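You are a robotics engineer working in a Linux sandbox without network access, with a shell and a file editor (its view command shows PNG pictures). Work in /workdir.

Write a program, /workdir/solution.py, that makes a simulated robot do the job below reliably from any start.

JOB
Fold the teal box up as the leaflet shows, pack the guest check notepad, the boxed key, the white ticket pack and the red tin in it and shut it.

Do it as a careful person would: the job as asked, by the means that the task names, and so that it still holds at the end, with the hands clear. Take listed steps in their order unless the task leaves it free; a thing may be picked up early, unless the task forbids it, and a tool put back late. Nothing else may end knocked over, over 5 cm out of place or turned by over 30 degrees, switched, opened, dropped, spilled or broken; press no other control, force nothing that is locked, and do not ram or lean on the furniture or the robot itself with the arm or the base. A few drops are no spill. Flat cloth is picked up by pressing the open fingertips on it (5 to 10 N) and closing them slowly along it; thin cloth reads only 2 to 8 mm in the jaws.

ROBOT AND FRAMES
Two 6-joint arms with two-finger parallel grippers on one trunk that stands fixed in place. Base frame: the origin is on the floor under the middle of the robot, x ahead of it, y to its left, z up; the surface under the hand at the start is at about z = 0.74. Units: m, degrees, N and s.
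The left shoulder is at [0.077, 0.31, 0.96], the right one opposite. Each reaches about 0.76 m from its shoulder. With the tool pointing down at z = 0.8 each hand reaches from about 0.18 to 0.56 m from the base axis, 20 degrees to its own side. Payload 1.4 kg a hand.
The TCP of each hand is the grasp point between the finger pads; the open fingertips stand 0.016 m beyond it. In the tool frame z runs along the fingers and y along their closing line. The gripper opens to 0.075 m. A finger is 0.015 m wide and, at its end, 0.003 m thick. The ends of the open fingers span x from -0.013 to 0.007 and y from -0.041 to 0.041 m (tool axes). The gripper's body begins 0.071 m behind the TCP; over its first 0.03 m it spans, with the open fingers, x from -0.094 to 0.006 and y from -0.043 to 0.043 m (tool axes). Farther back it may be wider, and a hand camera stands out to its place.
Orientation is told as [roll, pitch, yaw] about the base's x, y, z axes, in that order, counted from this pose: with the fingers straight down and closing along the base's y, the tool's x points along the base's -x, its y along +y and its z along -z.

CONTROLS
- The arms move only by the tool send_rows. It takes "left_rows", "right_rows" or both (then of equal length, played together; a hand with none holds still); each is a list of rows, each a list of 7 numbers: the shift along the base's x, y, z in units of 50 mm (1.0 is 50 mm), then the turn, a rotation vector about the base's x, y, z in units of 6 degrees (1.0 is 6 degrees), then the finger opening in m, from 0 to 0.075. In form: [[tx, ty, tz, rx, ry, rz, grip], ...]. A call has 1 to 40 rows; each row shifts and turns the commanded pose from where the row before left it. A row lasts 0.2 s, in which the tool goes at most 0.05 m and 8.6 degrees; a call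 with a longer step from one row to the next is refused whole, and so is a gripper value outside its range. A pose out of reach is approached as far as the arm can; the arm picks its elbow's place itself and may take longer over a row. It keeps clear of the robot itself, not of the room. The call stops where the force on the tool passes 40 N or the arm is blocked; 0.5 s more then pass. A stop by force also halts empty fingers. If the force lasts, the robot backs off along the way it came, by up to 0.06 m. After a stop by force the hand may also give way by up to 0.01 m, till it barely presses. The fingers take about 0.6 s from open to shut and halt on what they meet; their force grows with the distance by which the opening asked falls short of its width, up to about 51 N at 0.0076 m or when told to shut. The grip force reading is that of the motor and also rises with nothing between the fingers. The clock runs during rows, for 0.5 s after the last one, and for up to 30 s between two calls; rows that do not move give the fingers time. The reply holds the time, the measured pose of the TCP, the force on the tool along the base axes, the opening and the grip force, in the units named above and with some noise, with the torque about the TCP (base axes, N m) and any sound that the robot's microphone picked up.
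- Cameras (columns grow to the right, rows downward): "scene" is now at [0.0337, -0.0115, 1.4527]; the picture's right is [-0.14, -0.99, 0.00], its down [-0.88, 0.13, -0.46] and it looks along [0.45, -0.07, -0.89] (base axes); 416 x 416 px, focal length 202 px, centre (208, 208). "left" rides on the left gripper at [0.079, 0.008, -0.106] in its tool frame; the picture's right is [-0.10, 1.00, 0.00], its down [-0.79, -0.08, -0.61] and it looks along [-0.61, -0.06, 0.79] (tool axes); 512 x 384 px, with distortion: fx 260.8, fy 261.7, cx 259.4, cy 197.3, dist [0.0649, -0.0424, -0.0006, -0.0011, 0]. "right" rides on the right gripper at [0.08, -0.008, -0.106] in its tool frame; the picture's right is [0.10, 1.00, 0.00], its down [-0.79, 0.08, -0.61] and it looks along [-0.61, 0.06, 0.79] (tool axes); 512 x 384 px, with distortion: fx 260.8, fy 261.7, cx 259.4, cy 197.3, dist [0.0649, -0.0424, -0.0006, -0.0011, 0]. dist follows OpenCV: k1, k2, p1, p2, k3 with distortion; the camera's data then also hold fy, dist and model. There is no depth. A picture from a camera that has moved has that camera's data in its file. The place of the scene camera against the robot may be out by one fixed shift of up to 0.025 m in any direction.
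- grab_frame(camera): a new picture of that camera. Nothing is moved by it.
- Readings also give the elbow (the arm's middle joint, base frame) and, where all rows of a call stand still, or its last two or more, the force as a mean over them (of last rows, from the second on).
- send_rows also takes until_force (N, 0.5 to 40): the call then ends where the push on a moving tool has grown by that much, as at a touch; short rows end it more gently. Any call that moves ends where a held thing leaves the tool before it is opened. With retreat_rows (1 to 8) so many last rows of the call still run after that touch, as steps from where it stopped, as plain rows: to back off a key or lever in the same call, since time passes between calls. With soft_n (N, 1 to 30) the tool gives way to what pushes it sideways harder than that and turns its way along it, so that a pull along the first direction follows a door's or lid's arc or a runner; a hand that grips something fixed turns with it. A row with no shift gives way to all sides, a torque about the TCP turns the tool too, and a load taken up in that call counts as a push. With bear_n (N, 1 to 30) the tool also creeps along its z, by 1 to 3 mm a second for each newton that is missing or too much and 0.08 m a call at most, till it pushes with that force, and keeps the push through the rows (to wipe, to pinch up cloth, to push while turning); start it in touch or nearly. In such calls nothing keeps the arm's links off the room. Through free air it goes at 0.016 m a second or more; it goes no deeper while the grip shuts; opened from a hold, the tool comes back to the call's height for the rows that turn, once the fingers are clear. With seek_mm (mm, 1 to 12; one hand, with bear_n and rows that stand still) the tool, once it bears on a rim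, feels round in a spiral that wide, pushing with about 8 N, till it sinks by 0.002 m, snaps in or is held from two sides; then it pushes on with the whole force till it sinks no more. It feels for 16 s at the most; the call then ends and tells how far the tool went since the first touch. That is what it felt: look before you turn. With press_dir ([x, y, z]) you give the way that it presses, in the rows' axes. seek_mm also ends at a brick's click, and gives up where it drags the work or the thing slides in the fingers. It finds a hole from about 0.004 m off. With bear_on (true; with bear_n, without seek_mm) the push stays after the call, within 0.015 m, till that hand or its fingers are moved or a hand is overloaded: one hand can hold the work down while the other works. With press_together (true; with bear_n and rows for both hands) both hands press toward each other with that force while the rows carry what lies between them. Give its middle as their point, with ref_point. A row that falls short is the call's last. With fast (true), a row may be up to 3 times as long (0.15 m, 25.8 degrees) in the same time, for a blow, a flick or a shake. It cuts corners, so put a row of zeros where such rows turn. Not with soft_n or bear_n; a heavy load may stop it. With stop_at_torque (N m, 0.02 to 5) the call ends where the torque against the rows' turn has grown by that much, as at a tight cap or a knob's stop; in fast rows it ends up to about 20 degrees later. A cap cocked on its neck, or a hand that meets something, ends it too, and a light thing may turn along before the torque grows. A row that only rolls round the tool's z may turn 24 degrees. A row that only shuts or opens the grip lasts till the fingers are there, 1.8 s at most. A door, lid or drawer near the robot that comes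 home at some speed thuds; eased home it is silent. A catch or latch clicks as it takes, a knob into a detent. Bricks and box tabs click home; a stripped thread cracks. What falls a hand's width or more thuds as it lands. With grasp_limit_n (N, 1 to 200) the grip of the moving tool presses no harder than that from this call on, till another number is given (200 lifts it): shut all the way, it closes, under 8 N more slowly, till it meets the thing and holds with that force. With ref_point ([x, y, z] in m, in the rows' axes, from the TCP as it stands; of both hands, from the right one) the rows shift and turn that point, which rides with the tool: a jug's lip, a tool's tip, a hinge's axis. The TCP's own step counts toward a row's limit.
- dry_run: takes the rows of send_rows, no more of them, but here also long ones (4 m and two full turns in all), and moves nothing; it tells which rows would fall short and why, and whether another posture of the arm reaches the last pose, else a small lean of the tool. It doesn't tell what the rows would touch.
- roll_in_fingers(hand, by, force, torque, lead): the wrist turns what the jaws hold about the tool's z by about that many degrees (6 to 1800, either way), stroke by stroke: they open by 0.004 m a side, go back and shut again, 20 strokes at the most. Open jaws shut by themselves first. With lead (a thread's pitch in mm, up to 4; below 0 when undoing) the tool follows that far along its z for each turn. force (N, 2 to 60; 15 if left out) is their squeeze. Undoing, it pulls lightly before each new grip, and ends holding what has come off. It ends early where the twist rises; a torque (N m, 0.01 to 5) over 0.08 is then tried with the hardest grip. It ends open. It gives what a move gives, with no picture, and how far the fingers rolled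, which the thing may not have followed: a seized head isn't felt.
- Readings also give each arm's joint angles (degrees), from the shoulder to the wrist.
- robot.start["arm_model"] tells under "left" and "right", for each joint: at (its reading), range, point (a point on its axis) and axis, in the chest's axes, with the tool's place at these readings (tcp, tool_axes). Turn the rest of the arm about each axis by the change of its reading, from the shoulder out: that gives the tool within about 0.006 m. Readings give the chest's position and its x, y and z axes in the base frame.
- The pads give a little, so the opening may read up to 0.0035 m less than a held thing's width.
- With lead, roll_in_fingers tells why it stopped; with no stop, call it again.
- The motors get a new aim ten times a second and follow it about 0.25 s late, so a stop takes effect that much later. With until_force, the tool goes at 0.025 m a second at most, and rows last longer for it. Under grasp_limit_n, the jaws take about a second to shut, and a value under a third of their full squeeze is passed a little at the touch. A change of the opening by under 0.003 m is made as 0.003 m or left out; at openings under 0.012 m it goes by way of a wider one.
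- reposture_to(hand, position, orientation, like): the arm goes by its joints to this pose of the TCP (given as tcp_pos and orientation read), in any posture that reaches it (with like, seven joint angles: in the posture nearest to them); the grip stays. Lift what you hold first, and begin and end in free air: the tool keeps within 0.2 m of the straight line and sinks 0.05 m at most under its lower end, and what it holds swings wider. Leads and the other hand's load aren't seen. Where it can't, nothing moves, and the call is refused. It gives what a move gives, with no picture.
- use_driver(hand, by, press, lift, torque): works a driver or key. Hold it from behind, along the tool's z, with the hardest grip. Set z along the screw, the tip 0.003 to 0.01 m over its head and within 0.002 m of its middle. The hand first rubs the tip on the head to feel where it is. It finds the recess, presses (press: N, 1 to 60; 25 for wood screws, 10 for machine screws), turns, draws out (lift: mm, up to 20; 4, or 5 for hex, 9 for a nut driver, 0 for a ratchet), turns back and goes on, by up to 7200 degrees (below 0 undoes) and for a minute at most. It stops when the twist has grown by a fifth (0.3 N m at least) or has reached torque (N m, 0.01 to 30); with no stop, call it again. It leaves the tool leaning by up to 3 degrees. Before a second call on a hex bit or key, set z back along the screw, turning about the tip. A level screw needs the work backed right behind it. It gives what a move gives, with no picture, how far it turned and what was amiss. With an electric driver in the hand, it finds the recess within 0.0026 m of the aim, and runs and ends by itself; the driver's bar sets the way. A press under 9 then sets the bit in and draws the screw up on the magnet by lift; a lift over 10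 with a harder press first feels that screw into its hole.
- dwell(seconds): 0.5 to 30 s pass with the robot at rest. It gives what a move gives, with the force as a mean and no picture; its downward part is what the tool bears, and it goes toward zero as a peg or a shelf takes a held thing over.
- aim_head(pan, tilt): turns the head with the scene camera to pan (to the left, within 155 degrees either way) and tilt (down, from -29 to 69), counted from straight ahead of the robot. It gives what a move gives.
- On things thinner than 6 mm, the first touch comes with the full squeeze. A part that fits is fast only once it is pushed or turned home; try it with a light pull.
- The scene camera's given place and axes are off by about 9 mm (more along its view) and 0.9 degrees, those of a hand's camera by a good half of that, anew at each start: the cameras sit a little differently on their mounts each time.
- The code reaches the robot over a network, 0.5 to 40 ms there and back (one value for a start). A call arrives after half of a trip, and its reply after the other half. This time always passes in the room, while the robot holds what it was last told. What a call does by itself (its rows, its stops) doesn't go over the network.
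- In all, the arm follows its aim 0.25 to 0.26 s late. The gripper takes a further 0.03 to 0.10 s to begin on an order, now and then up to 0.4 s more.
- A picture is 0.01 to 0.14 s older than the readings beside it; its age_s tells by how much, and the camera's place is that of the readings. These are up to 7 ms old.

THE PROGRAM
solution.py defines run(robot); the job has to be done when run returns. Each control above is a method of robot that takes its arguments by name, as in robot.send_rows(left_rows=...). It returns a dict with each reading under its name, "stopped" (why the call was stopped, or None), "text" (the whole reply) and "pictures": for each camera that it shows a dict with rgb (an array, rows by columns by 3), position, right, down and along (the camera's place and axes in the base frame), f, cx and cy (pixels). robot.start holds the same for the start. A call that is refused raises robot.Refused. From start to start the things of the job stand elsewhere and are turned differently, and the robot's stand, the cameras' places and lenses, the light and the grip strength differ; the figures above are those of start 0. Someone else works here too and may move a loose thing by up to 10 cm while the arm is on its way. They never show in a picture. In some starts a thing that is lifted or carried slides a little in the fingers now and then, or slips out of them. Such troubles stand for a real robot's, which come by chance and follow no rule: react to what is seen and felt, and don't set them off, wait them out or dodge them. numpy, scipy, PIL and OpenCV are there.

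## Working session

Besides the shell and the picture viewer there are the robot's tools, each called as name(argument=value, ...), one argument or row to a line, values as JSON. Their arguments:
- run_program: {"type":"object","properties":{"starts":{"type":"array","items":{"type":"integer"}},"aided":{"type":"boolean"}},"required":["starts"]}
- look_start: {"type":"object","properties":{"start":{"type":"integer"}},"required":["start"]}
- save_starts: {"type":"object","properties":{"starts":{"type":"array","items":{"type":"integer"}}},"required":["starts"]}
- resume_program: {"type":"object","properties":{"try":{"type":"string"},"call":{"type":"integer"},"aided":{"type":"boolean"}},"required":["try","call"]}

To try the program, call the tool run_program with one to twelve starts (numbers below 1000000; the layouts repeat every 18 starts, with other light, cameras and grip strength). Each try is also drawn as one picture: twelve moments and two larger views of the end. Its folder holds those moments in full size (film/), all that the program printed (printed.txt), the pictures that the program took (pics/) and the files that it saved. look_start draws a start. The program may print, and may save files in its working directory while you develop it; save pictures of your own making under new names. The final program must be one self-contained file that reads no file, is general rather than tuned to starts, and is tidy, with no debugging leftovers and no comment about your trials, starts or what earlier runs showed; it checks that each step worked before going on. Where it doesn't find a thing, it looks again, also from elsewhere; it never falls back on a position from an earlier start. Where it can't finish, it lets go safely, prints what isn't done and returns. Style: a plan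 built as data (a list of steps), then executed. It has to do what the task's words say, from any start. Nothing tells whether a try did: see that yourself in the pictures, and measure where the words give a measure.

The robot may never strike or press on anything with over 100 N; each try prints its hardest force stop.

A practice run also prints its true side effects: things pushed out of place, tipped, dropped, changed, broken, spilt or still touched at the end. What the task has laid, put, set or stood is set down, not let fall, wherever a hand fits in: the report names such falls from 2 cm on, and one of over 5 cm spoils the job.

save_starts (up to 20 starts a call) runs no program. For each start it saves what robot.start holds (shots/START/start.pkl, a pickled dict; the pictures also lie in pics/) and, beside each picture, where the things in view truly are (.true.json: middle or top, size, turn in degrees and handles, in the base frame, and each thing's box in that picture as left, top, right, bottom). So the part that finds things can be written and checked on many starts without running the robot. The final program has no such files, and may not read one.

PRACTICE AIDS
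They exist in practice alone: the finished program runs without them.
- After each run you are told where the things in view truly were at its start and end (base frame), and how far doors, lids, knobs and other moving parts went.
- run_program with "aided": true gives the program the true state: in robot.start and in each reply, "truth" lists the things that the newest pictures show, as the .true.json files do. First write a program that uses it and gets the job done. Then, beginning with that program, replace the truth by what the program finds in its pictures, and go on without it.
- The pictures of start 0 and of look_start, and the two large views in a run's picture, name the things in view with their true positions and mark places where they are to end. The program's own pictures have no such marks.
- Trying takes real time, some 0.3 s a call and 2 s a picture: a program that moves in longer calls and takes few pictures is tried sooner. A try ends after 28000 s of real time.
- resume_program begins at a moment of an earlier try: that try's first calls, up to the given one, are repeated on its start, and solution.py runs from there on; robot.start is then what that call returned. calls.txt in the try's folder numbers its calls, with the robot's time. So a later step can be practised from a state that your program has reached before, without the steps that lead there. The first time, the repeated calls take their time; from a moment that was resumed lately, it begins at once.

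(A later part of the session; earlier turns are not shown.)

```bash
cd /workdir && sed -n 2120,2410p solution.py
```

```text
    spots = spots[spots[:, 1, 3] < .13]
    apart = np.linalg.norm(spots[:, None, :2, 3] - rim_points(job.box, above=.03)[:, :2], axis=2).min(1)
    goals, onward = slots(job.box, name), np.full(len(spots), -199.0)
    for way in sorted(grip_ways(name, 'right'), key=lambda way: way.cost):
        if any(fits(job, name, way, goal) for goal in goals[job.merit(way, goals) > -5]):
            merits = job.merit(way, spots)
            for k in np.flatnonzero((merits > np.maximum(onward + 2, -50)) & (apart < .22)):
                merits[k] -= 100 * (off_lid(job, spots[k], way) < 8)
            onward = np.where(merits > onward + 2, merits, onward)
    for T in job.relayed.get(name, ()):
        onward -= 15 * (np.linalg.norm((spots - T)[:, :3, 3], axis=1) < .03)
    return spots, onward + 100 * np.minimum(apart, .15)


def plan_packing(job, name):
    """Straight into the box, or else to a place between the arms: rather not to one from where it did not get on before."""
    plan = plan_carry(job, name, slots(job.box, name), 0)
    if plan is None:
        job.relayed.setdefault(name, []).append(job.things[name])
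    return plan or plan_carry(job, name, *relay_spots(job, name))


def packed(job, name):
    """Whether a thing is stowed. The hand may have seen only part of a long one, so the head has a look at it too."""
    if name in LONG and stowed(job.box, name, job.things[name]):
        job.rig.park(*HANDS)
        job.observe()
        spot(job, name, 'scene')
    return stowed(job.box, name, job.things[name])


def pack(job, name):
    """Puts a thing in the box, by way of a place between the arms if the hand that reaches it does not reach the box.
    If the box or another thing is in the way, it is moved aside. A thing that lies awry in the box is set right if the fingers
    fit beside it."""
    job.rig.park(*HANDS)
    job.observe()
    arrange(job, easy_ways(job.box))
    locate(job, name)
    for tries_left in range(8, 0, -1):
        if packed(job, name):
            return
        plan = plan_packing(job, name)
        if inside(job.box, job.things[name]) and (plan is None or tries_left == 1):
            if juts(job.box, name, job.things[name]):
                raise Failed(f'the {name} lies on the rim of the box')
            return
        for make_room in (slide_aside, clear_lane):
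            if plan is None and (any(holds(job, name, job.things[name])) or plan_drag(job, name) is None):
                make_room(job, name)
                plan = plan_packing(job, name)
        shift_thing(job, name, plan)
    raise Failed(f'the {name} did not get into the box')


LID = LID_END - LID_Y
SHUT = {'back': 89, 'lid': 91, 'flap': 88}
HALF, TUCKED = 57, 117
PUSHED = {'back': 88, 'lid': HALF}

# How the lid may stand once it has been pushed at and let go.
AJAR = {'back': 84, 'lid': 60, 'flap': 53}, {'back': 70, 'lid': 50}, {'back': 53, 'lid': 50}, {'back': 50, 'lid': 30}, {'back': 42, 'lid': 5}


def on_lid(lid, radius, down=0.0, flap=90, back=90):
    """(outward, up) from the front wall's crease: a spot on the lid's outside, or so far down the flap's."""
    way = 180 - back - lid
    place = np.array([-2 * HY, 0]) + polar(LID_Y - HY, 180 - back) + polar(radius, way)
    return place + (polar(down, way - flap) + polar(CARD / 2, way - flap + 90) if down else polar(CARD / 2, way + 90))


def push_path(s, box, scoop):
    """One finger goes behind the lid's end and pushes it up and over, till the flap nears the front wall."""
    def behind(back, lid, off=0.0):
        lean = np.interp(back + lid, (25, 95, 150), (scoop, 10, 5))
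        slope = min(180 - back - lid, 90 + lean)
        return s.pose(lean, on_lid(lid, LID, back=back) - polar(.02, slope) + polar(off, slope + 90), -OPEN / 2)

    start = box.angles['back'], box.angles['lid']
    upright = 88, max(start[1], 8)
    states = np.vstack([np.linspace(start, upright, 5), np.linspace(upright, (90, HALF), 4)[1:]])
    return [behind(*start, .018) @ frame(None, -back * EZ) for back in (.075, 0)] + [behind(*state) for state in states]


def pinching(lid, radius, flap, down):
    """The two fingertips' places: one on the lid, the other on the flap."""
    return np.array([on_lid(lid, radius), on_lid(lid, LID, down, flap)])


def tuck_tips(box, bend=TUCKED):
    """Ways for the fingertips: the outer one bends the flap in, both lead it behind the front wall, and the outer one lets go."""
    start = on_lid(HALF, .122)
    bending = [(HALF, .122, 10, .036)] * int(box.angles['flap'] < 45) + [(HALF, .119, 45, .036), (HALF, .116, 65, .037), (HALF, .113, 85, .037)]
    bending += [(HALF, .11, 102, .036)] + [(HALF, .108, bend, .035)] * 2
    leading = [(65, .108, bend, .033), (72, .107, bend, .028), (78, .106, bend - 7, .02)]
    return ([np.array([start, start + polar(OPEN, 5)])] + [pinching(*state) for state in bending], [pinching(*state) for state in leading],
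            [np.array([on_lid(80, .106), outer]) for outer in ((.003, .068), (.02, .086))])


def shut_ways(box):
    for slant, flip in itertools.product((0, 15, -15, 25, -25, 32), (1, -1)):
        s = Stance(box, 'front', 0, slant, flip)
        tuck = [s.pose(*s.spanning(*tips)[:2]) for way in tuck_tips(box) for tips in way]
        for scoop in (30, 20):
            yield Way((s, scoop), 'right', push_path(s, box, scoop) + tuck, abs(slant) / 5 + (30 - scoop) / 5)


def brace_ways(box, spare=.015):
    """The left hand's fingertips behind the back wall, so that the box cannot give way; with so much reach to spare."""
    for lean, flip in itertools.product((45, 50, 53, 38), (1, -1)):
        point = apply(box.T, [0, HY + .001 + .006 * np.cos(np.radians(lean)), .04])
        T = tip_pose(box.T[:3, :3] @ rot(EX, -lean) @ axes(-EZ, flip * EY), point)
        poses = [shifted(T, box.T[:3, :3] @ [0, .035, .015]), T]
        yield Way(poses, 'left', poses + [shifted(T, -spare * box.T[:3, 1])], abs(lean - 50) / 10 + (flip < 0))


def spread_sides(job):
    """Lets the lid spring back, and draws both side walls outward to make room for its wings."""
    place = job.box.T
    job.expect({'back': 36, 'lid': 12}, *AJAR)
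    job.right([shifted(job.rig.pose('right'), .06 * EZ)], step=.01)
    job.rig.park('right')
    job.observe()
    for name in SIDES:
        slide(job, place, [name])


def push_lid(job):
    """Ends with a fingertip on the lid, which stands two thirds shut. Gives the hand's stance."""
    rig = job.rig
    s, scoop = job.choose(shut_ways(job.box), 'the lid')
    rig.travel({'right': push_path(s, job.box, scoop)[0]}, grip={'right': OPEN}, height=TABLE + .25, rest=2)
    job.observe('right')
    if job.box.angles['lid'] < 10:
        job.box = gauged(job.views, job.box, 'back', np.arange(10, 56, 2), -3)
    s.anchor(job.box)
    path, before = push_path(s, job.box, scoop), {name: job.box.angles[name] for name in PUSHED}
    job.expect(PUSHED, before, *AJAR[2:])
    job.right(path, step=.015, rest=2)
    if rig.pose('right')[2, 3] > path[-1][2, 3] + .012:
        spread_sides(job)
        raise Failed('a wing caught on a side wall')
    job.observe('right')
    job.expect({}, before, *AJAR)
    if job.box.angles['back'] < 75:
        raise Failed('the lid did not come up with the finger')
    s.anchor(job.box)
    return s


def follow(job, s, way, lag):
    """Takes the fingertips along a way, making up for what the flap's spring holds the soft arm back. Gives that lag."""
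    for a, b in zip(way, way[1:]):
        spans = [s.spanning(*tips) for tips in np.linspace(a, b, 4)[1:]]
        job.right([s.pose(lean, place + lag) for lean, place, _ in spans], [gap for _, _, gap in spans], rest=1, grasp_limit_n=200)
        miss = b[1] - s.tip(job.rig, job.rig.gap('right') / 2)
        lag = np.clip(lag + .8 * miss, (-.016, -.006), .004)
    return lag


def tuck(job, s):
    """Gets the flap behind the front wall. If its edge lands on the wall, it is lifted and bent farther."""
    bending, leading, leaving = tuck_tips(job.box)
    lag = follow(job, s, bending, np.zeros(2))
    for bend in (TUCKED + 6, TUCKED + 12, None):
        lag = follow(job, s, bending[-1:] + leading, lag)
        if s.tip(job.rig, job.rig.gap('right') / 2)[1] < leading[-1][1, 1] + .007 or not bend:
            break
        last = leading[-1]
        bending, leading, _ = tuck_tips(job.box, bend)
        lag = follow(job, s, [last] + bending[-2:], lag)
    spans = [s.spanning(*tips) for tips in leaving]
    job.right([s.pose(lean, place) for lean, place, _ in spans], [gap for _, _, gap in spans], step=.006, rest=1)


def shut(job):
    """Pushes the lid over, tucks its flap in behind the front wall and lowers it."""
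    rig = job.rig
    rig.park(*HANDS)
    job.observe()
    if job.box.angles['lid'] > 82:
        return
    arrange(job, shut_ways(job.box), brace_ways(job.box))
    s = push_lid(job)
    away, behind = job.choose(brace_ways(job.box, 0), 'the back wall')
    rig.travel({'left': away}, grip={'left': .06}, height=TABLE + .08)
    rig.move({'left': [behind]}, step=.015, rest=1)
    job.expect(AJAR[0], *AJAR[1:], {**AJAR[0], 'flap': 25}, SHUT)
    tuck(job, s)
    lowering = [s.pose(12, on_lid(lid, .106), -rig.gap('right') / 2) for lid in (84, 91)]
    job.right(lowering, step=.005, rest=2)
    rig.call('dwell', seconds=15)
    held_up = rig.pose('right')[2, 3] > lowering[-1][2, 3] + .007 and rig.force('right')[2] > 6
    job.right([shifted(lowering[-1], up * EZ) for up in (.01, .09)], step=.01, rest=2)
    rig.move({'left': [away]})
    rig.park('left')
    rig.call('dwell', seconds=10)
    job.observe('right')
    rig.park('right')
    if job.box.angles['lid'] < 82:
        raise Failed('the lid did not stay shut')
    if held_up:
        raise RuntimeError('something in the box holds the lid up')


def survey(job):
    """Calibrates on the flat box and maps the table."""
    job.box, views = calibrate(job.rig)
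    job.mats = {camera: mat_colour(views[camera], job.box) for camera in views}
    job.rig.table = Table(views['scene'][-1], job.mats['scene'], job.box, {})


def find_things(job):
    """Finds the things, and maps the table again without them."""
    rig = job.rig
    for name in SLOTS:
        locate(job, name)
    rig.park(*HANDS)
    rig.aim_head(*HEAD_POSES[0])
    rig.table = Table(rig.look('scene'), job.mats['scene'], job.box, job.things)


def let_go(job):
    """Opens the hands where they are, draws them back from the work and parks them."""
    rig = job.rig
    for hand in ('right', 'left'):
        if rig.pose(hand)[2, 3] < TABLE + .17:
            rig.move({hand: [rig.pose(hand)]}, grip={hand: min(rig.gap(hand) + .02, OPEN)}, rest=2)
            back = rig.pose(hand) @ frame(None, -.03 * EZ)
            rig.move({hand: [back, shifted(back, .04 * EZ)]}, step=.02)
        try:
            rig.park(hand)
        except Failed:
            rig.call('reposture_to', hand=hand, position=rig.park_pose(hand)[:3, 3].tolist(), orientation=[0, 0, 30 * SIDE[hand]])
            rig.aim[hand] = rig.read_pose(hand)


PLAN = [('find the box', survey, ()),
        ('find the things', find_things, ()),
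        ('fold up one side', fold_side, (1,)),
        ('turn the box so that its lid is on the left', turn_lid_left, ()),
        ('fold up the other side', fold_side, (2,)),
        ('loosen the inner wall', loosen_inner_wall, ()),
        ('turn in the ears', fold_ears, ()),
        ('fold up the front wall and roll the inner wall over the ears', fold_front, ()),
        ('fold up the first wing', fold_panel, ('wing-',)),
        ('fold up the second wing', fold_panel, ('wing+',)),
        ('fold up the flap', fold_panel, ('flap',)),
        ('fold up the back wall', fold_back, ()),
        ('lay the box ready', lay_ready, ()),
        *((f'pack the {name}', pack, (name,)) for name in SLOTS),
        ('shut the lid', shut, ())]
ATTEMPTS = 4


def carry_out(job, step, arguments):
    """Does a step. After a failure the hands let go, the box is looked at anew and the step is tried again."""
    for attempt in range(ATTEMPTS):
        try:
            if attempt:
                let_go(job)
            if attempt and job.mats:
                job.observe()
            return step(job, *arguments)
        except (Failed, ValueError) as failure:
            if attempt == ATTEMPTS - 1:
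                raise
            print(f'Trying again: {failure}.')


def run(robot):
    job = Job(robot)
    for k, (_, step, arguments) in enumerate(PLAN):
        try:
            carry_out(job, step, arguments)
        except Exception as failure:
            print(f'Stopped: {failure}. Not done: ' + '; '.join(what for what, _, _ in PLAN[k:]) + '.')
            with contextlib.suppress(Failed):
                let_go(job)
            return
    print('The box is folded, packed and shut.')
```

run_program(
  starts=[3024,3025,3026,3027,3028,3029,3030,3031,3032,3033,3034,3035],
  aided=false,
)

```text
start 3024: the program ran to its end; ended at 1188 s after 686 calls; force stops 0; side effects: none; picture: runs/110_start3024/film.png
truly, at the start (base frame, m): teal box middle [0.442, -0.293, 0.741], turned -3.0 degrees; guest check notepad middle [0.525, 0.176, 0.748], turned 109.0 degrees; teal box inside top [0.442, -0.292, 0.742], turned -3.0 degrees; boxed key middle [0.41, 0.143, 0.748], turned -101.0 degrees; white ticket pack middle [0.635, 0.149, 0.748], turned 20.0 degrees; red tin middle [0.408, 0.257, 0.748], turned 173.0 degrees; teal box left back ear middle [0.318, -0.186, 0.741], turned to 0.0 degrees (shut 90.0, open 0.0); teal box left lid wing middle [0.332, -0.084, 0.741], turned to 0.0 degrees (shut 90.0, open 0.0); teal box lid flap middle [0.455, 0.001, 0.741], turned to -0.0 degrees (shut 90.0, open 0.0); teal box left side middle [0.313, -0.288, 0.741], turned to 0.0 degrees (shut 90.0, open 0.0); teal box back wall middle [0.446, -0.191, 0.741], turned to -0.0 degrees (shut 90.0, open 0.0); teal box lid middle [0.451, -0.093, 0.741], turned to 0.0 degrees (shut 90.0, open 0.0); teal box left front ear middle [0.309, -0.389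, 0.741], turned to -0.0 degrees (shut 90.0, open 0.0); teal box front wall middle [0.437, -0.396, 0.741], turned to -0.0 degrees (shut 90.0, open 0.0); teal box right lid wing middle [0.57, -0.095, 0.741], turned to 0.0 degrees (shut 90.0, open 0.0); teal box right back ear middle [0.575, -0.198, 0.741], turned to 0.0 degrees (shut 90.0, open 0.0)
truly, at the end (base frame, m): red tin middle [0.419, -0.287, 0.766], turned -141.0 degrees; teal box left lid wing middle [0.355, -0.365, 0.774], turned to 94.8 degrees (shut 90.0, open 0.0); teal box left side middle [0.351, -0.37, 0.769], turned to 89.4 degrees (shut 90.0, open 0.0); teal box lid middle [0.435, -0.312, 0.795], turned to 92.8 degrees (shut 90.0, open 0.0); teal box wall top middle [0.475, -0.379, 0.796], turned to 86.2 degrees (shut 90.0, open 0.0); short divider middle [0.366, -0.625, 0.755], turned -90.0 degrees; teal box lid flap middle [0.472, -0.374, 0.771], turned to 87.1 degrees (shut 90.0, open 0.0); teal box inner wall middle [0.474, -0.376, 0.769], turned to 93.0 degrees (shut 90.0, open 0.0); teal box front wall middle [0.477, -0.381, 0.769], turned to 89.5 degrees (shut 90.0, open 0.0); short divider middle [0.4, -0.625, 0.755], turned -90.0 degrees; teal box back wall middle [0.398, -0.253, 0.769], turned to 87.9 degrees (shut 90.0, open 0.0); divider rest middle [0.4, -0.625, 0.746], turned -90.0 degrees; long divider middle [0.434, -0.625, 0.755], turned -90.0 degrees; teal box right lid wing middle [0.518, -0.265, 0.774], turned to 93.9 degrees (shut 90.0, open 0.0); teal box right side middle [0.524, -0.264, 0.769], turned to 89.4 degrees (shut 90.0, open 0.0); keepsake box lid middle [0.57, -0.608, 0.756], turned -90.0 degrees
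truly, parts that move: teal box left back ear turns from 90 (shut) to 0 (open) degrees: 0 at the start, -14.7 to 152.6 on the way, 88.7 at the end; teal box left lid wing turns from 90 (shut) to 0 (open) degrees: 0 at the start, 0 to 159.3 on the way, 94.8 at the end; teal box lid flap turns from 90 (shut) to 0 (open) degrees: -0 at the start, -0 to 104.9 on the way, 87.1 at the end; teal box left side turns from 90 (shut) to 0 (open) degrees: 0 at the start, 0 to 145.1 on the way, 89.4 at the end; teal box back wall turns from 90 (shut) to 0 (open) degrees: -0 at the start, -1.1 to 90.4 on the way, 87.9 at the end; teal box lid turns from 90 (shut) to 0 (open) degrees: 0 at the start, -1.4 to 92.8 on the way, 92.8 at the end; teal box left front ear turns from 90 (shut) to 0 (open) degrees: -0 at the start, -14.8 to 151.9 on the way, 89.6 at the end; teal box front wall turns from 90 (shut) to 0 (open) degrees: -0 at the start, -0.2 to 90.5 on the way, 89.5 at the end
The box is folded, packed and shut.

start 3025: the program ran to its end; ended at 1339 s after 770 calls; force stops 0; side effects: none; picture: runs/110_start3025/film.png
truly, at the start (base frame, m): teal box middle [0.343, -0.285, 0.741], turned 16.0 degrees; guest check notepad middle [0.361, 0.087, 0.749], turned -176.0 degrees; teal box inside top [0.342, -0.284, 0.742], turned 16.0 degrees; boxed key middle [0.237, 0.056, 0.75], turned -81.0 degrees; white ticket pack middle [0.497, 0.046, 0.748], turned 26.0 degrees; red tin middle [0.491, -0.046, 0.748], turned -142.0 degrees; teal box back wall middle [0.314, -0.187, 0.741], turned to -0.0 degrees (shut 90.0, open 0.0); teal box lid flap middle [0.26, -0.001, 0.741], turned to -0.0 degrees (shut 90.0, open 0.0); teal box right back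 ear middle [0.437, -0.152, 0.741], turned to 0.0 degrees (shut 90.0, open 0.0); teal box lid middle [0.287, -0.092, 0.741], turned to -0.0 degrees (shut 90.0, open 0.0); teal box right side middle [0.466, -0.249, 0.741], turned to 0.0 degrees (shut 90.0, open 0.0); teal box left back ear middle [0.191, -0.223, 0.741], turned to 0.0 degrees (shut 90.0, open 0.0); teal box right lid wing middle [0.4, -0.055, 0.741], turned to 0.0 degrees (shut 90.0, open 0.0); teal box left side middle [0.219, -0.321, 0.741], turned to -0.0 degrees (shut 90.0, open 0.0); teal box front wall middle [0.371, -0.383, 0.741], turned to -0.0 degrees (shut 90.0, open 0.0); teal box left lid wing middle [0.171, -0.122, 0.741], turned to 0.0 degrees (shut 90.0, open 0.0)
truly, at the end (base frame, m): white ticket pack middle [0.345, -0.411, 0.766], turned -90.0 degrees; red tin middle [0.35, -0.351, 0.766], turned -180.0 degrees; teal box wall top middle [0.347, -0.459, 0.796], turned to 88.1 degrees (shut 90.0, open 0.0); teal box left lid wing middle [0.251, -0.384, 0.774], turned to 94.9 degrees (shut 90.0, open 0.0); teal box lid middle [0.347, -0.381, 0.795], turned to 92.5 degrees (shut 90.0, open 0.0); teal box left side middle [0.246, -0.386, 0.769], turned to 89.3 degrees (shut 90.0, open 0.0); teal box lid flap middle [0.347, -0.453, 0.771], turned to 87.4 degrees (shut 90.0, open 0.0); teal box inner wall middle [0.347, -0.456, 0.769], turned to 91.1 degrees (shut 90.0, open 0.0); teal box front wall middle [0.347, -0.461, 0.769], turned to 89.5 degrees (shut 90.0, open 0.0); teal box back wall middle [0.347, -0.311, 0.769], turned to 87.9 degrees (shut 90.0, open 0.0); teal box right side middle [0.448, -0.387, 0.769], turned to 89.3 degrees (shut 90.0, open 0.0); short divider middle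 [0.266, -0.725, 0.755], turned -90.0 degrees; short divider middle [0.3, -0.725, 0.755], turned -90.0 degrees; long divider middle [0.334, -0.725, 0.755], turned -90.0 degrees; divider rest middle [0.3, -0.725, 0.746], turned -90.0 degrees; keepsake box lid middle [0.47, -0.708, 0.756], turned -90.0 degrees
truly, parts that move: teal box back wall turns from 90 (shut) to 0 (open) degrees: -0 at the start, -1 to 90.4 on the way, 87.9 at the end; teal box lid flap turns from 90 (shut) to 0 (open) degrees: -0 at the start, -0.1 to 114.7 on the way, 87.4 at the end; teal box right back ear turns from 90 (shut) to 0 (open) degrees: 0 at the start, -17.6 to 150.9 on the way, 88 at the end; teal box lid turns from 90 (shut) to 0 (open) degrees: -0 at the start, -1.4 to 92.5 on the way, 92.5 at the end; teal box right side turns from 90 (shut) to 0 (open) degrees: 0 at the start, 0 to 145.6 on the way, 89.3 at the end; teal box left back ear turns from 90 (shut) to 0 (open) degrees: 0 at the start, -11.7 to 152.6 on the way, 88.9 at the end; teal box right lid wing turns from 90 (shut) to 0 (open) degrees: 0 at the start, 0 to 160 on the way, 95.6 at the end; teal box left side turns from 90 (shut) to 0 (open) degrees: -0 at the start, -0 to 146.5 on the way, 89.3 at the end
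The box is folded, packed and shut.

start 3026: the program ran to its end; ended at 1330 s after 743 calls; force stops 1, the hardest at 40 N; side effects: none; picture: runs/110_start3026/film.png
truly, at the start (base frame, m): teal box middle [0.429, -0.271, 0.741], turned 21.0 degrees; guest check notepad middle [0.491, 0.124, 0.748], turned 7.0 degrees; teal box inside top [0.428, -0.27, 0.742], turned 21.0 degrees; boxed key middle [0.373, 0.098, 0.749], turned 131.0 degrees; white ticket pack middle [0.574, 0.023, 0.748], turned 139.0 degrees; red tin middle [0.671, 0.031, 0.748], turned -118.0 degrees; teal box back wall middle [0.393, -0.175, 0.741], turned to -0.0 degrees (shut 90.0, open 0.0); teal box lid middle [0.358, -0.083, 0.741], turned to -0.0 degrees (shut 90.0, open 0.0); teal box left back ear middle [0.273, -0.221, 0.741], turned to 0.0 degrees (shut 90.0, open 0.0); teal box left lid wing middle [0.246, -0.121, 0.741], turned to -0.0 degrees (shut 90.0, open 0.0); teal box left side middle [0.308, -0.316, 0.741], turned to -0.0 degrees (shut 90.0, open 0.0); teal box lid flap middle [0.325, 0.006, 0.741], turned to -0.0 degrees (shut 90.0, open 0.0); teal box right back ear middle [0.513, -0.131, 0.741], turned to 0.0 degrees (shut 90.0, open 0.0); teal box right lid wing middle [0.468, -0.038, 0.741], turned to 0.0 degrees (shut 90.0, open 0.0); teal box right side middle [0.549, -0.226, 0.741], turned to 0.0 degrees (shut 90.0, open 0.0); teal box front wall middle [0.464, -0.366, 0.741], turned to -0.0 degrees (shut 90.0, open 0.0)
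truly, at the end (base frame, m): red tin middle [0.412, -0.32, 0.766], turned -86.0 degrees; teal box left lid wing middle [0.338, -0.389, 0.773], turned to 95.9 degrees (shut 90.0, open 0.0); teal box left side middle [0.333, -0.394, 0.769], turned to 89.4 degrees (shut 90.0, open 0.0); teal box lid middle [0.423, -0.347, 0.794], turned to 93.3 degrees (shut 90.0, open 0.0); teal box wall top middle [0.456, -0.418, 0.796], turned to 87.7 degrees (shut 90.0, open 0.0); teal box inner wall middle [0.454, -0.416, 0.769], turned to 91.6 degrees (shut 90.0, open 0.0); teal box front wall middle [0.456, -0.42, 0.769], turned to 89.5 degrees (shut 90.0, open 0.0); teal box back wall middle [0.395, -0.283, 0.769], turned to 87.9 degrees (shut 90.0, open 0.0); short divider middle [0.366, -0.675, 0.755], turned -90.0 degrees; short divider middle [0.4, -0.675, 0.755], turned -90.0 degrees; divider rest middle [0.4, -0.675, 0.746], turned -90.0 degrees; long divider middle [0.434, -0.675, 0.755], turned -90.0 degrees; teal box right side middle [0.518, -0.311, 0.769], turned to 89.4 degrees (shut 90.0, open 0.0)
truly, parts that move: teal box back wall turns from 90 (shut) to 0 (open) degrees: -0 at the start, -1.1 to 90.4 on the way, 87.9 at the end; teal box lid turns from 90 (shut) to 0 (open) degrees: -0 at the start, -1.5 to 93.3 on the way, 93.3 at the end; teal box left back ear turns from 90 (shut) to 0 (open) degrees: 0 at the start, -18.4 to 152.2 on the way, 88.6 at the end; teal box left lid wing turns from 90 (shut) to 0 (open) degrees: -0 at the start, -0 to 162.4 on the way, 95.9 at the end; teal box left side turns from 90 (shut) to 0 (open) degrees: -0 at the start, -0 to 145.8 on the way, 89.4 at the end; teal box lid flap turns from 90 (shut) to 0 (open) degrees: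 -0 at the start, -0 to 112.3 on the way, 86.6 at the end; teal box right back ear turns from 90 (shut) to 0 (open) degrees: 0 at the start, -10.1 to 148.9 on the way, 90 at the end; teal box right lid wing turns from 90 (shut) to 0 (open) degrees: 0 at the start, 0 to 153.6 on the way, 91.3 at the end
The box is folded, packed and shut.

start 3027: the program ran to its end; ended at 1239 s after 708 calls; force stops 1, the hardest at 40 N; side effects: none; picture: runs/110_start3027/film.png
truly, at the start (base frame, m): teal box middle [0.401, -0.252, 0.741], turned 6.0 degrees; guest check notepad middle [0.553, 0.141, 0.748], turned -83.0 degrees; teal box inside top [0.401, -0.251, 0.742], turned 6.0 degrees; boxed key middle [0.367, 0.183, 0.748], turned -108.0 degrees; white ticket pack middle [0.571, 0.24, 0.748], turned 32.0 degrees; red tin middle [0.51, 0.055, 0.748], turned -13.0 degrees; teal box left lid wing middle [0.26, -0.062, 0.741], turned to 0.0 degrees (shut 90.0, open 0.0); teal box lid middle [0.379, -0.052, 0.741], turned to 0.0 degrees (shut 90.0, open 0.0); teal box left back ear middle [0.262, -0.165, 0.741], turned to 0.0 degrees (shut 90.0, open 0.0); teal box back wall middle [0.39, -0.15, 0.741], turned to -0.0 degrees (shut 90.0, open 0.0); teal box lid flap middle [0.369, 0.042, 0.741], turned to -0.0 degrees (shut 90.0, open 0.0); teal box left side middle [0.273, -0.266, 0.741], turned to 0.0 degrees (shut 90.0, open 0.0); teal box right lid wing middle [0.497, -0.036, 0.741], turned to 0.0 degrees (shut 90.0, open 0.0); teal box right back ear middle [0.517, -0.137, 0.741], turned to 0.0 degrees (shut 90.0, open 0.0); teal box right side middle [0.529, -0.238, 0.741], turned to 0.0 degrees (shut 90.0, open 0.0); teal box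 left front ear middle [0.284, -0.367, 0.741], turned to -0.0 degrees (shut 90.0, open 0.0)
truly, at the end (base frame, m): white ticket pack middle [0.346, -0.406, 0.766], turned -88.0 degrees; teal box wall top middle [0.348, -0.452, 0.796], turned to 88.1 degrees (shut 90.0, open 0.0); teal box left lid wing middle [0.25, -0.38, 0.773], turned to 95.0 degrees (shut 90.0, open 0.0); teal box left side middle [0.245, -0.383, 0.769], turned to 89.5 degrees (shut 90.0, open 0.0); teal box lid middle [0.346, -0.374, 0.794], turned to 93.5 degrees (shut 90.0, open 0.0); teal box inner wall middle [0.348, -0.45, 0.769], turned to 91.2 degrees (shut 90.0, open 0.0); teal box lid flap middle [0.348, -0.446, 0.769], turned to 86.4 degrees (shut 90.0, open 0.0); teal box front wall middle [0.348, -0.455, 0.769], turned to 89.5 degrees (shut 90.0, open 0.0); teal box back wall middle [0.344, -0.304, 0.769], turned to 87.9 degrees (shut 90.0, open 0.0); short divider middle [0.266, -0.625, 0.755], turned -90.0 degrees; short divider middle [0.3, -0.625, 0.755], turned -90.0 degrees; long divider middle [0.334, -0.625, 0.755], turned -90.0 degrees; divider rest middle [0.3, -0.625, 0.746], turned -90.0 degrees; teal box right side middle [0.447, -0.377, 0.769], turned to 89.5 degrees (shut 90.0, open 0.0); keepsake box lid middle [0.47, -0.608, 0.756], turned -90.0 degrees
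truly, parts that move: teal box left lid wing turns from 90 (shut) to 0 (open) degrees: 0 at the start, 0 to 160 on the way, 95 at the end; teal box lid turns from 90 (shut) to 0 (open) degrees: 0 at the start, -1.7 to 93.5 on the way, 93.5 at the end; teal box left back ear turns from 90 (shut) to 0 (open) degrees: 0 at the start, -13.6 to 152.1 on the way, 88.5 at the end; teal box back wall turns from 90 (shut) to 0 (open) degrees: -0 at the start, -0.7 to 90.4 on the way, 87.9 at the end; teal box lid flap turns from 90 (shut) to 0 (open) degrees: -0 at the start, -0.1 to 116.8 on the way, 86.4 at the end; teal box left side turns from 90 (shut) to 0 (open) degrees: 0 at the start, 0 to 144.5 on the way, 89.5 at the end; teal box right lid wing turns from 90 (shut) to 0 (open) degrees: 0 at the start, 0 to 157.6 on the way, 93.7 at the end; teal box right back ear turns from 90 (shut) to 0 (open) degrees: 0 at the start, -7 to 146.8 on the way, 83.5 at the end
The box is folded, packed and shut.

start 3028: the program ran to its end; ended at 1316 s after 768 calls; force stops 1, the hardest at 40 N; side effects: none; picture: runs/110_start3028/film.png
truly, at the start (base frame, m): teal box middle [0.395, -0.255, 0.741], turned -18.0 degrees; guest check notepad middle [0.473, 0.194, 0.748], turned 6.0 degrees; teal box inside top [0.395, -0.254, 0.742], turned -18.0 degrees; boxed key middle [0.368, 0.236, 0.748], turned 102.0 degrees; white ticket pack middle [0.542, 0.299, 0.748], turned -84.0 degrees; red tin middle [0.565, 0.092, 0.748], turned -35.0 degrees; teal box left back ear middle [0.304, -0.119, 0.741], turned to 0.0 degrees (shut 90.0, open 0.0); teal box left lid wing middle [0.345, -0.024, 0.741], turned to 0.0 degrees (shut 90.0, open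 0.0); teal box back wall middle [0.426, -0.158, 0.741], turned to -0.0 degrees (shut 90.0, open 0.0); teal box left side middle [0.272, -0.215, 0.741], turned to 0.0 degrees (shut 90.0, open 0.0); teal box lid middle [0.457, -0.064, 0.741], turned to 0.0 degrees (shut 90.0, open 0.0); teal box lid flap middle [0.486, 0.026, 0.741], turned to -0.0 degrees (shut 90.0, open 0.0); teal box left front ear middle [0.241, -0.312, 0.741], turned to -0.0 degrees (shut 90.0, open 0.0); teal box right lid wing middle [0.571, -0.098, 0.741], turned to 0.0 degrees (shut 90.0, open 0.0); teal box right back ear middle [0.548, -0.198, 0.741], turned to 0.0 degrees (shut 90.0, open 0.0); teal box front wall middle [0.363, -0.352, 0.741], turned to -0.0 degrees (shut 90.0, open 0.0)
truly, at the end (base frame, m): red tin middle [0.416, -0.265, 0.766], turned -79.0 degrees; teal box left lid wing middle [0.346, -0.34, 0.773], turned to 92.8 degrees (shut 90.0, open 0.0); teal box left side middle [0.343, -0.344, 0.769], turned to 89.5 degrees (shut 90.0, open 0.0); short divider middle [0.316, -0.575, 0.755], turned -90.0 degrees; short divider middle [0.35, -0.575, 0.755], turned -90.0 degrees; divider rest middle [0.35, -0.575, 0.746], turned -90.0 degrees; long divider middle [0.384, -0.575, 0.755], turned -90.0 degrees; teal box wall top middle [0.467, -0.357, 0.796], turned to 87.8 degrees (shut 90.0, open 0.0); teal box lid middle [0.428, -0.289, 0.794], turned to 93.6 degrees (shut 90.0, open 0.0); teal box lid flap middle [0.464, -0.352, 0.769], turned to 86.3 degrees (shut 90.0, open 0.0); teal box inner wall middle [0.466, -0.355, 0.769], turned to 91.4 degrees (shut 90.0, open 0.0); teal box front wall middle [0.468, -0.359, 0.769], turned to 89.5 degrees (shut 90.0, open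 0.0); teal box back wall middle [0.394, -0.228, 0.769], turned to 87.9 degrees (shut 90.0, open 0.0); keepsake box lid middle [0.52, -0.558, 0.756], turned -90.0 degrees; teal box right back ear middle [0.457, -0.196, 0.768], turned to 89.6 degrees (shut 90.0, open 0.0); teal box right lid wing middle [0.514, -0.245, 0.773], turned to 93.6 degrees (shut 90.0, open 0.0)
truly, parts that move: teal box left back ear turns from 90 (shut) to 0 (open) degrees: 0 at the start, -13.8 to 152.5 on the way, 90 at the end; teal box left lid wing turns from 90 (shut) to 0 (open) degrees: 0 at the start, 0 to 156.7 on the way, 92.8 at the end; teal box back wall turns from 90 (shut) to 0 (open) degrees: -0 at the start, -1 to 90.4 on the way, 87.9 at the end; teal box left side turns from 90 (shut) to 0 (open) degrees: 0 at the start, 0 to 144.6 on the way, 89.5 at the end; teal box lid turns from 90 (shut) to 0 (open) degrees: 0 at the start, -1.3 to 93.6 on the way, 93.6 at the end; teal box lid flap turns from 90 (shut) to 0 (open) degrees: -0 at the start, -0 to 117.2 on the way, 86.3 at the end; teal box left front ear turns from 90 (shut) to 0 (open) degrees: -0 at the start, -13.9 to 152.8 on the way, 89.6 at the end; teal box right lid wing turns from 90 (shut) to 0 (open) degrees: 0 at the start, 0 to 158 on the way, 93.6 at the end
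The box is folded, packed and shut.

start 3029: the program ran to its end; ended at 1327 s after 742 calls; force stops 2, the hardest at 40 N; side effects: none; picture: runs/110_start3029/film.png
truly, at the start (base frame, m): teal box middle [0.424, -0.185, 0.741], turned -167.0 degrees; guest check notepad middle [0.521, 0.139, 0.748], turned -79.0 degrees; teal box inside top [0.424, -0.186, 0.742], turned -167.0 degrees; boxed key middle [0.365, 0.148, 0.748], turned 172.0 degrees; white ticket pack middle [0.651, 0.155, 0.748], turned 156.0 degrees; red tin middle [0.628, 0.068, 0.748], turned -110.0 degrees; teal box right front ear middle [0.276, -0.116, 0.741], turned to -0.0 degrees (shut 90.0, open 0.0); teal box front wall middle [0.4, -0.085, 0.741], turned to -0.0 degrees (shut 90.0, open 0.0); teal box wall top middle [0.393, -0.056, 0.741], turned to -0.0 degrees (shut 90.0, open 0.0); teal box inner wall middle [0.387, -0.028, 0.741], turned to -0.0 degrees (shut 90.0, open 0.0); teal box right side middle [0.299, -0.214, 0.741], turned to 0.0 degrees (shut 90.0, open 0.0); teal box left front ear middle [0.525, -0.057, 0.741], turned to -0.0 degrees (shut 90.0, open 0.0); teal box right back ear middle [0.322, -0.313, 0.741], turned to 0.0 degrees (shut 90.0, open 0.0); teal box back wall middle [0.447, -0.284, 0.741], turned to -0.0 degrees (shut 90.0, open 0.0); teal box left side middle [0.549, -0.155, 0.741], turned to 0.0 degrees (shut 90.0, open 0.0); teal box left back ear middle [0.572, -0.254, 0.741], turned to 0.0 degrees (shut 90.0, open 0.0)
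truly, at the end (base frame, m): red tin middle [0.431, -0.305, 0.766], turned -77.0 degrees; teal box left lid wing middle [0.352, -0.367, 0.774], turned to 97.2 degrees (shut 90.0, open 0.0); teal box left side middle [0.347, -0.371, 0.769], turned to 89.4 degrees (shut 90.0, open 0.0); teal box wall top middle [0.467, -0.404, 0.796], turned to 87.1 degrees (shut 90.0, open 0.0); teal box lid middle [0.44, -0.331, 0.795], turned to 92.6 degrees (shut 90.0, open 0.0); short divider middle [0.366, -0.625, 0.755], turned -90.0 degrees; teal box lid flap middle [0.465, -0.398, 0.771], turned to 87.3 degrees (shut 90.0, open 0.0); teal box inner wall middle [0.466, -0.402, 0.769], turned to 92.2 degrees (shut 90.0, open 0.0); teal box front wall middle [0.468, -0.406, 0.769], turned to 89.5 degrees (shut 90.0, open 0.0); short divider middle [0.4, -0.625, 0.755], turned -90.0 degrees; teal box back wall middle [0.416, -0.265, 0.769], turned to 87.8 degrees (shut 90.0, open 0.0); divider rest middle [0.4, -0.625, 0.746], turned -90.0 degrees; long divider middle [0.434, -0.625, 0.755], turned -90.0 degrees; teal box right side middle [0.537, -0.301, 0.769], turned to 89.4 degrees (shut 90.0, open 0.0); keepsake box lid middle [0.568, -0.612, 0.756], turned -88.0 degrees
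truly, parts that move: teal box right front ear turns from 90 (shut) to 0 (open) degrees: -0 at the start, -25.2 to 149.3 on the way, 89.6 at the end; teal box front wall turns from 90 (shut) to 0 (open) degrees: -0 at the start, -0.2 to 90.5 on the way, 89.5 at the end; teal box wall top turns from 90 (shut) to 0 (open) degrees: -0 at the start, -0.6 to 89.4 on the way, 87.1 at the end; teal box inner wall turns from 90 (shut) to 0 (open) degrees: -0 at the start, -0.1 to 128.7 on the way, 92.2 at the end; teal box right side turns from 90 (shut) to 0 (open) degrees: 0 at the start, 0 to 148.1 on the way, 89.4 at the end; teal box left front ear turns from 90 (shut) to 0 (open) degrees: -0 at the start, -11.6 to 152.6 on the way, 89.6 at the end; teal box right back ear turns from 90 (shut) to 0 (open) degrees: 0 at the start, -25.1 to 151.1 on the way, 88.1 at the end; teal box back wall turns from 90 (shut) to 0 (open) degrees: -0 at the start, -0.8 to 90.4 on the way, 87.8 at the end
The box is folded, packed and shut.

start 3030: the program ran to its end; ended at 1302 s after 746 calls; force stops 0; side effects: none; picture: runs/110_start3030/film.png
truly, at the start (base frame, m): teal box middle [0.387, -0.209, 0.741], turned -169.0 degrees; guest check notepad middle [0.501, 0.137, 0.748], turned 115.0 degrees; teal box inside top [0.388, -0.211, 0.742], turned -169.0 degrees; boxed key middle [0.341, 0.12, 0.748], turned -60.0 degrees; white ticket pack middle [0.621, 0.134, 0.748], turned 110.0 degrees; red tin middle [0.5, 0.003, 0.748], turned -44.0 degrees; teal box front wall middle [0.367, -0.109, 0.741], turned to -0.0 degrees (shut 90.0, open 0.0); teal box wall top middle [0.361, -0.08, 0.741], turned to -0.0 degrees (shut 90.0, open 0.0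); teal box right side middle [0.261, -0.235, 0.741], turned to 0.0 degrees (shut 90.0, open 0.0); teal box inner wall middle [0.355, -0.051, 0.741], turned to -0.0 degrees (shut 90.0, open 0.0); teal box right front ear middle [0.242, -0.135, 0.741], turned to -0.0 degrees (shut 90.0, open 0.0); teal box back wall middle [0.408, -0.31, 0.741], turned to -0.0 degrees (shut 90.0, open 0.0); teal box left side middle [0.513, -0.184, 0.741], turned to 0.0 degrees (shut 90.0, open 0.0); teal box left front ear middle [0.493, -0.085, 0.741], turned to -0.0 degrees (shut 90.0, open 0.0); teal box right back ear middle [0.282, -0.334, 0.741], turned to 0.0 degrees (shut 90.0, open 0.0); teal box left back ear middle [0.533, -0.284, 0.741], turned to 0.0 degrees (shut 90.0, open 0.0)
truly, at the end (base frame, m): white ticket pack middle [0.377, -0.401, 0.766], turned 100.0 degrees; red tin middle [0.368, -0.341, 0.766], turned -164.0 degrees; teal box left lid wing middle [0.278, -0.392, 0.774], turned to 95.6 degrees (shut 90.0, open 0.0); teal box left side middle [0.272, -0.394, 0.769], turned to 89.3 degrees (shut 90.0, open 0.0); teal box wall top middle [0.385, -0.447, 0.796], turned to 88.0 degrees (shut 90.0, open 0.0); teal box lid middle [0.371, -0.371, 0.795], turned to 91.5 degrees (shut 90.0, open 0.0); teal box lid flap middle [0.384, -0.442, 0.771], turned to 88.5 degrees (shut 90.0, open 0.0); teal box inner wall middle [0.384, -0.445, 0.769], turned to 91.2 degrees (shut 90.0, open 0.0); teal box front wall middle [0.385, -0.45, 0.769], turned to 89.5 degrees (shut 90.0, open 0.0); teal box back wall middle [0.359, -0.302, 0.769], turned to 88.9 degrees (shut 90.0, open 0.0); teal box right side middle [0.472, -0.358, 0.769], turned to 89.3 degrees (shut 90.0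, open 0.0); short divider middle [0.316, -0.675, 0.755], turned -90.0 degrees; short divider middle [0.35, -0.675, 0.755], turned -90.0 degrees; divider rest middle [0.35, -0.675, 0.746], turned -90.0 degrees; long divider middle [0.384, -0.675, 0.755], turned -90.0 degrees; keepsake box lid middle [0.52, -0.658, 0.756], turned -90.0 degrees
truly, parts that move: teal box front wall turns from 90 (shut) to 0 (open) degrees: -0 at the start, -0.1 to 90.5 on the way, 89.5 at the end; teal box wall top turns from 90 (shut) to 0 (open) degrees: -0 at the start, -0.9 to 89.3 on the way, 88 at the end; teal box right side turns from 90 (shut) to 0 (open) degrees: 0 at the start, 0 to 145.2 on the way, 89.3 at the end; teal box inner wall turns from 90 (shut) to 0 (open) degrees: -0 at the start, -0.4 to 128.2 on the way, 91.2 at the end; teal box right front ear turns from 90 (shut) to 0 (open) degrees: -0 at the start, -16.9 to 152.8 on the way, 89.6 at the end; teal box back wall turns from 90 (shut) to 0 (open) degrees: -0 at the start, -0.7 to 90.4 on the way, 88.9 at the end; teal box left side turns from 90 (shut) to 0 (open) degrees: 0 at the start, 0 to 147.4 on the way, 89.3 at the end; teal box left front ear turns from 90 (shut) to 0 (open) degrees: -0 at the start, -14 to 152.1 on the way, 89.6 at the end
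The box is folded, packed and shut.

start 3031: the program ran to its end; ended at 1363 s after 766 calls; force stops 0; side effects: none; picture: runs/110_start3031/film.png
truly, at the start (base frame, m): teal box middle [0.447, -0.277, 0.741], turned -9.0 degrees; guest check notepad middle [0.469, 0.109, 0.748], turned 116.0 degrees; teal box inside top [0.448, -0.275, 0.742], turned -9.0 degrees; boxed key middle [0.339, 0.009, 0.75], turned 90.0 degrees; white ticket pack middle [0.712, 0.138, 0.748], turned 96.0 degrees; red tin middle [0.598, 0.155, 0.748], turned -18.0 degrees; teal box left side middle [0.32, -0.256, 0.741], turned to -0.0 degrees (shut 90.0, open 0.0); teal box left back ear middle [0.337, -0.156, 0.741], turned to 0.0 degrees (shut 90.0, open 0.0); teal box left front ear middle [0.305, -0.357, 0.741], turned to 0.0 degrees (shut 90.0, open 0.0); teal box back wall middle [0.463, -0.176, 0.741], turned to 0.0 degrees (shut 90.0, open 0.0); teal box front wall middle [0.431, -0.378, 0.741], turned to -0.0 degrees (shut 90.0, open 0.0); teal box wall top middle [0.427, -0.407, 0.741], turned to 0.0 degrees (shut 90.0, open 0.0); teal box left lid wing middle [0.362, -0.056, 0.741], turned to -0.0 degrees (shut 90.0, open 0.0); teal box inner wall middle [0.422, -0.436, 0.741], turned to 0.0 degrees (shut 90.0, open 0.0); teal box lid middle [0.479, -0.078, 0.741], turned to -0.0 degrees (shut 90.0, open 0.0); teal box right side middle [0.574, -0.297, 0.741], turned to -0.0 degrees (shut 90.0, open 0.0)
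truly, at the end (base frame, m): red tin middle [0.413, -0.325, 0.766], turned 103.0 degrees; teal box left lid wing middle [0.328, -0.38, 0.772], turned to 94.2 degrees (shut 90.0, open 0.0); teal box left side middle [0.323, -0.383, 0.769], turned to 89.6 degrees (shut 90.0, open 0.0); teal box wall top middle [0.44, -0.427, 0.796], turned to 85.8 degrees (shut 90.0, open 0.0); teal box lid middle [0.42, -0.352, 0.793], turned to 94.2 degrees (shut 90.0, open 0.0); teal box inner wall middle [0.439, -0.425, 0.769], turned to 93.4 degrees (shut 90.0, open 0.0); teal box front wall middle [0.44, -0.429, 0.769], turned to 89.5 degrees (shut 90.0, open 0.0); teal box lid flap middle [0.438, -0.421, 0.767], turned to 85.7 degrees (shut 90.0, open 0.0); teal box back wall middle [0.401, -0.284, 0.769], turned to 87.9 degrees (shut 90.0, open 0.0); teal box right side middle [0.519, -0.331, 0.769], turned to 89.6 degrees (shut 90.0, open 0.0); short divider middle [0.366, -0.725, 0.755], turned -90.0 degrees; short divider middle [0.4, -0.725, 0.755], turned -90.0 degrees; divider rest middle [0.4, -0.725, 0.746], turned -90.0 degrees; long divider middle [0.434, -0.725, 0.755], turned -90.0 degrees
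truly, parts that move: teal box left side turns from 90 (shut) to 0 (open) degrees: -0 at the start, -0 to 145.6 on the way, 89.6 at the end; teal box left back ear turns from 90 (shut) to 0 (open) degrees: 0 at the start, -17.8 to 152.7 on the way, 90 at the end; teal box left front ear turns from 90 (shut) to 0 (open) degrees: 0 at the start, -17.8 to 152.6 on the way, 89.6 at the end; teal box back wall turns from 90 (shut) to 0 (open) degrees: 0 at the start, -0.7 to 90.4 on the way, 87.9 at the end; teal box front wall turns from 90 (shut) to 0 (open) degrees: -0 at the start, -0.2 to 90.7 on the way, 89.5 at the end; teal box wall top turns from 90 (shut) to 0 (open) degrees: 0 at the start, -1 to 89.3 on the way, 85.8 at the end; teal box left lid wing turns from 90 (shut) to 0 (open) degrees: -0 at the start, -0 to 159.2 on the way, 94.2 at the end; teal box inner wall turns from 90 (shut) to 0 (open) degrees: 0 at the start, -0.8 to 126.9 on the way, 93.4 at the end
The box is folded, packed and shut.

start 3032: the program ran to its end; ended at 1176 s after 666 calls; force stops 0; side effects: none; picture: runs/110_start3032/film.png
truly, at the start (base frame, m): teal box middle [0.376, -0.389, 0.741], turned 2.0 degrees; guest check notepad middle [0.379, 0.043, 0.748], turned 139.0 degrees; teal box inside top [0.376, -0.388, 0.742], turned 2.0 degrees; boxed key middle [0.616, 0.057, 0.748], turned 48.0 degrees; white ticket pack middle [0.5, 0.131, 0.748], turned -98.0 degrees; red tin middle [0.517, -0.064, 0.748], turned 4.0 degrees; teal box back wall middle [0.373, -0.287, 0.741], turned to -0.0 degrees (shut 90.0, open 0.0); teal box left back ear middle [0.245, -0.292, 0.741], turned to 0.0 degrees (shut 90.0, open 0.0); teal box lid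 middle [0.37, -0.189, 0.741], turned to 0.0 degrees (shut 90.0, open 0.0); teal box left side middle [0.248, -0.394, 0.741], turned to 0.0 degrees (shut 90.0, open 0.0); teal box left lid wing middle [0.251, -0.189, 0.741], turned to 0.0 degrees (shut 90.0, open 0.0); teal box right back ear middle [0.501, -0.284, 0.741], turned to 0.0 degrees (shut 90.0, open 0.0); teal box right lid wing middle [0.489, -0.181, 0.741], turned to 0.0 degrees (shut 90.0, open 0.0); teal box right side middle [0.505, -0.385, 0.741], turned to 0.0 degrees (shut 90.0, open 0.0); teal box front wall middle [0.38, -0.492, 0.741], turned to -0.0 degrees (shut 90.0, open 0.0); teal box lid flap middle [0.367, -0.094, 0.741], turned to -0.0 degrees (shut 90.0, open 0.0)
truly, at the end (base frame, m): white ticket pack middle [0.375, -0.402, 0.766], turned 99.0 degrees; red tin middle [0.365, -0.347, 0.766], turned 114.0 degrees; teal box left lid wing middle [0.277, -0.395, 0.772], turned to 94.8 degrees (shut 90.0, open 0.0); teal box left side middle [0.272, -0.399, 0.769], turned to 89.5 degrees (shut 90.0, open 0.0); teal box wall top middle [0.384, -0.453, 0.796], turned to 87.6 degrees (shut 90.0, open 0.0); teal box lid middle [0.371, -0.376, 0.794], turned to 94.0 degrees (shut 90.0, open 0.0); teal box inner wall middle [0.384, -0.45, 0.769], turned to 91.6 degrees (shut 90.0, open 0.0); teal box front wall middle [0.385, -0.455, 0.769], turned to 89.5 degrees (shut 90.0, open 0.0); teal box lid flap middle [0.383, -0.447, 0.768], turned to 85.9 degrees (shut 90.0, open 0.0); teal box back wall middle [0.36, -0.307, 0.769], turned to 87.9 degrees (shut 90.0, open 0.0); teal box right side middle [0.472, -0.364, 0.769], turned to 89.5 degrees (shut 90.0, open 0.0); short divider middle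 [0.316, -0.725, 0.755], turned -90.0 degrees; short divider middle [0.35, -0.725, 0.755], turned -90.0 degrees; divider rest middle [0.35, -0.725, 0.746], turned -90.0 degrees; long divider middle [0.384, -0.725, 0.755], turned -90.0 degrees
truly, parts that move: teal box back wall turns from 90 (shut) to 0 (open) degrees: -0 at the start, -0.7 to 90.4 on the way, 87.9 at the end; teal box left back ear turns from 90 (shut) to 0 (open) degrees: 0 at the start, -16.5 to 152.7 on the way, 88.9 at the end; teal box lid turns from 90 (shut) to 0 (open) degrees: 0 at the start, -1.6 to 94 on the way, 94 at the end; teal box left side turns from 90 (shut) to 0 (open) degrees: 0 at the start, 0 to 145.2 on the way, 89.5 at the end; teal box left lid wing turns from 90 (shut) to 0 (open) degrees: 0 at the start, 0 to 160 on the way, 94.8 at the end; teal box right back ear turns from 90 (shut) to 0 (open) degrees: 0 at the start, -13.3 to 147 on the way, 86.1 at the end; teal box right lid wing turns from 90 (shut) to 0 (open) degrees: 0 at the start, 0 to 156.7 on the way, 91.2 at the end; teal box right side turns from 90 (shut) to 0 (open) degrees: 0 at the start, 0 to 144.4 on the way, 89.5 at the end
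The box is folded, packed and shut.

start 3033: the program ran to its end; ended at 1240 s after 691 calls; force stops 0; side effects: none; picture: runs/110_start3033/film.png
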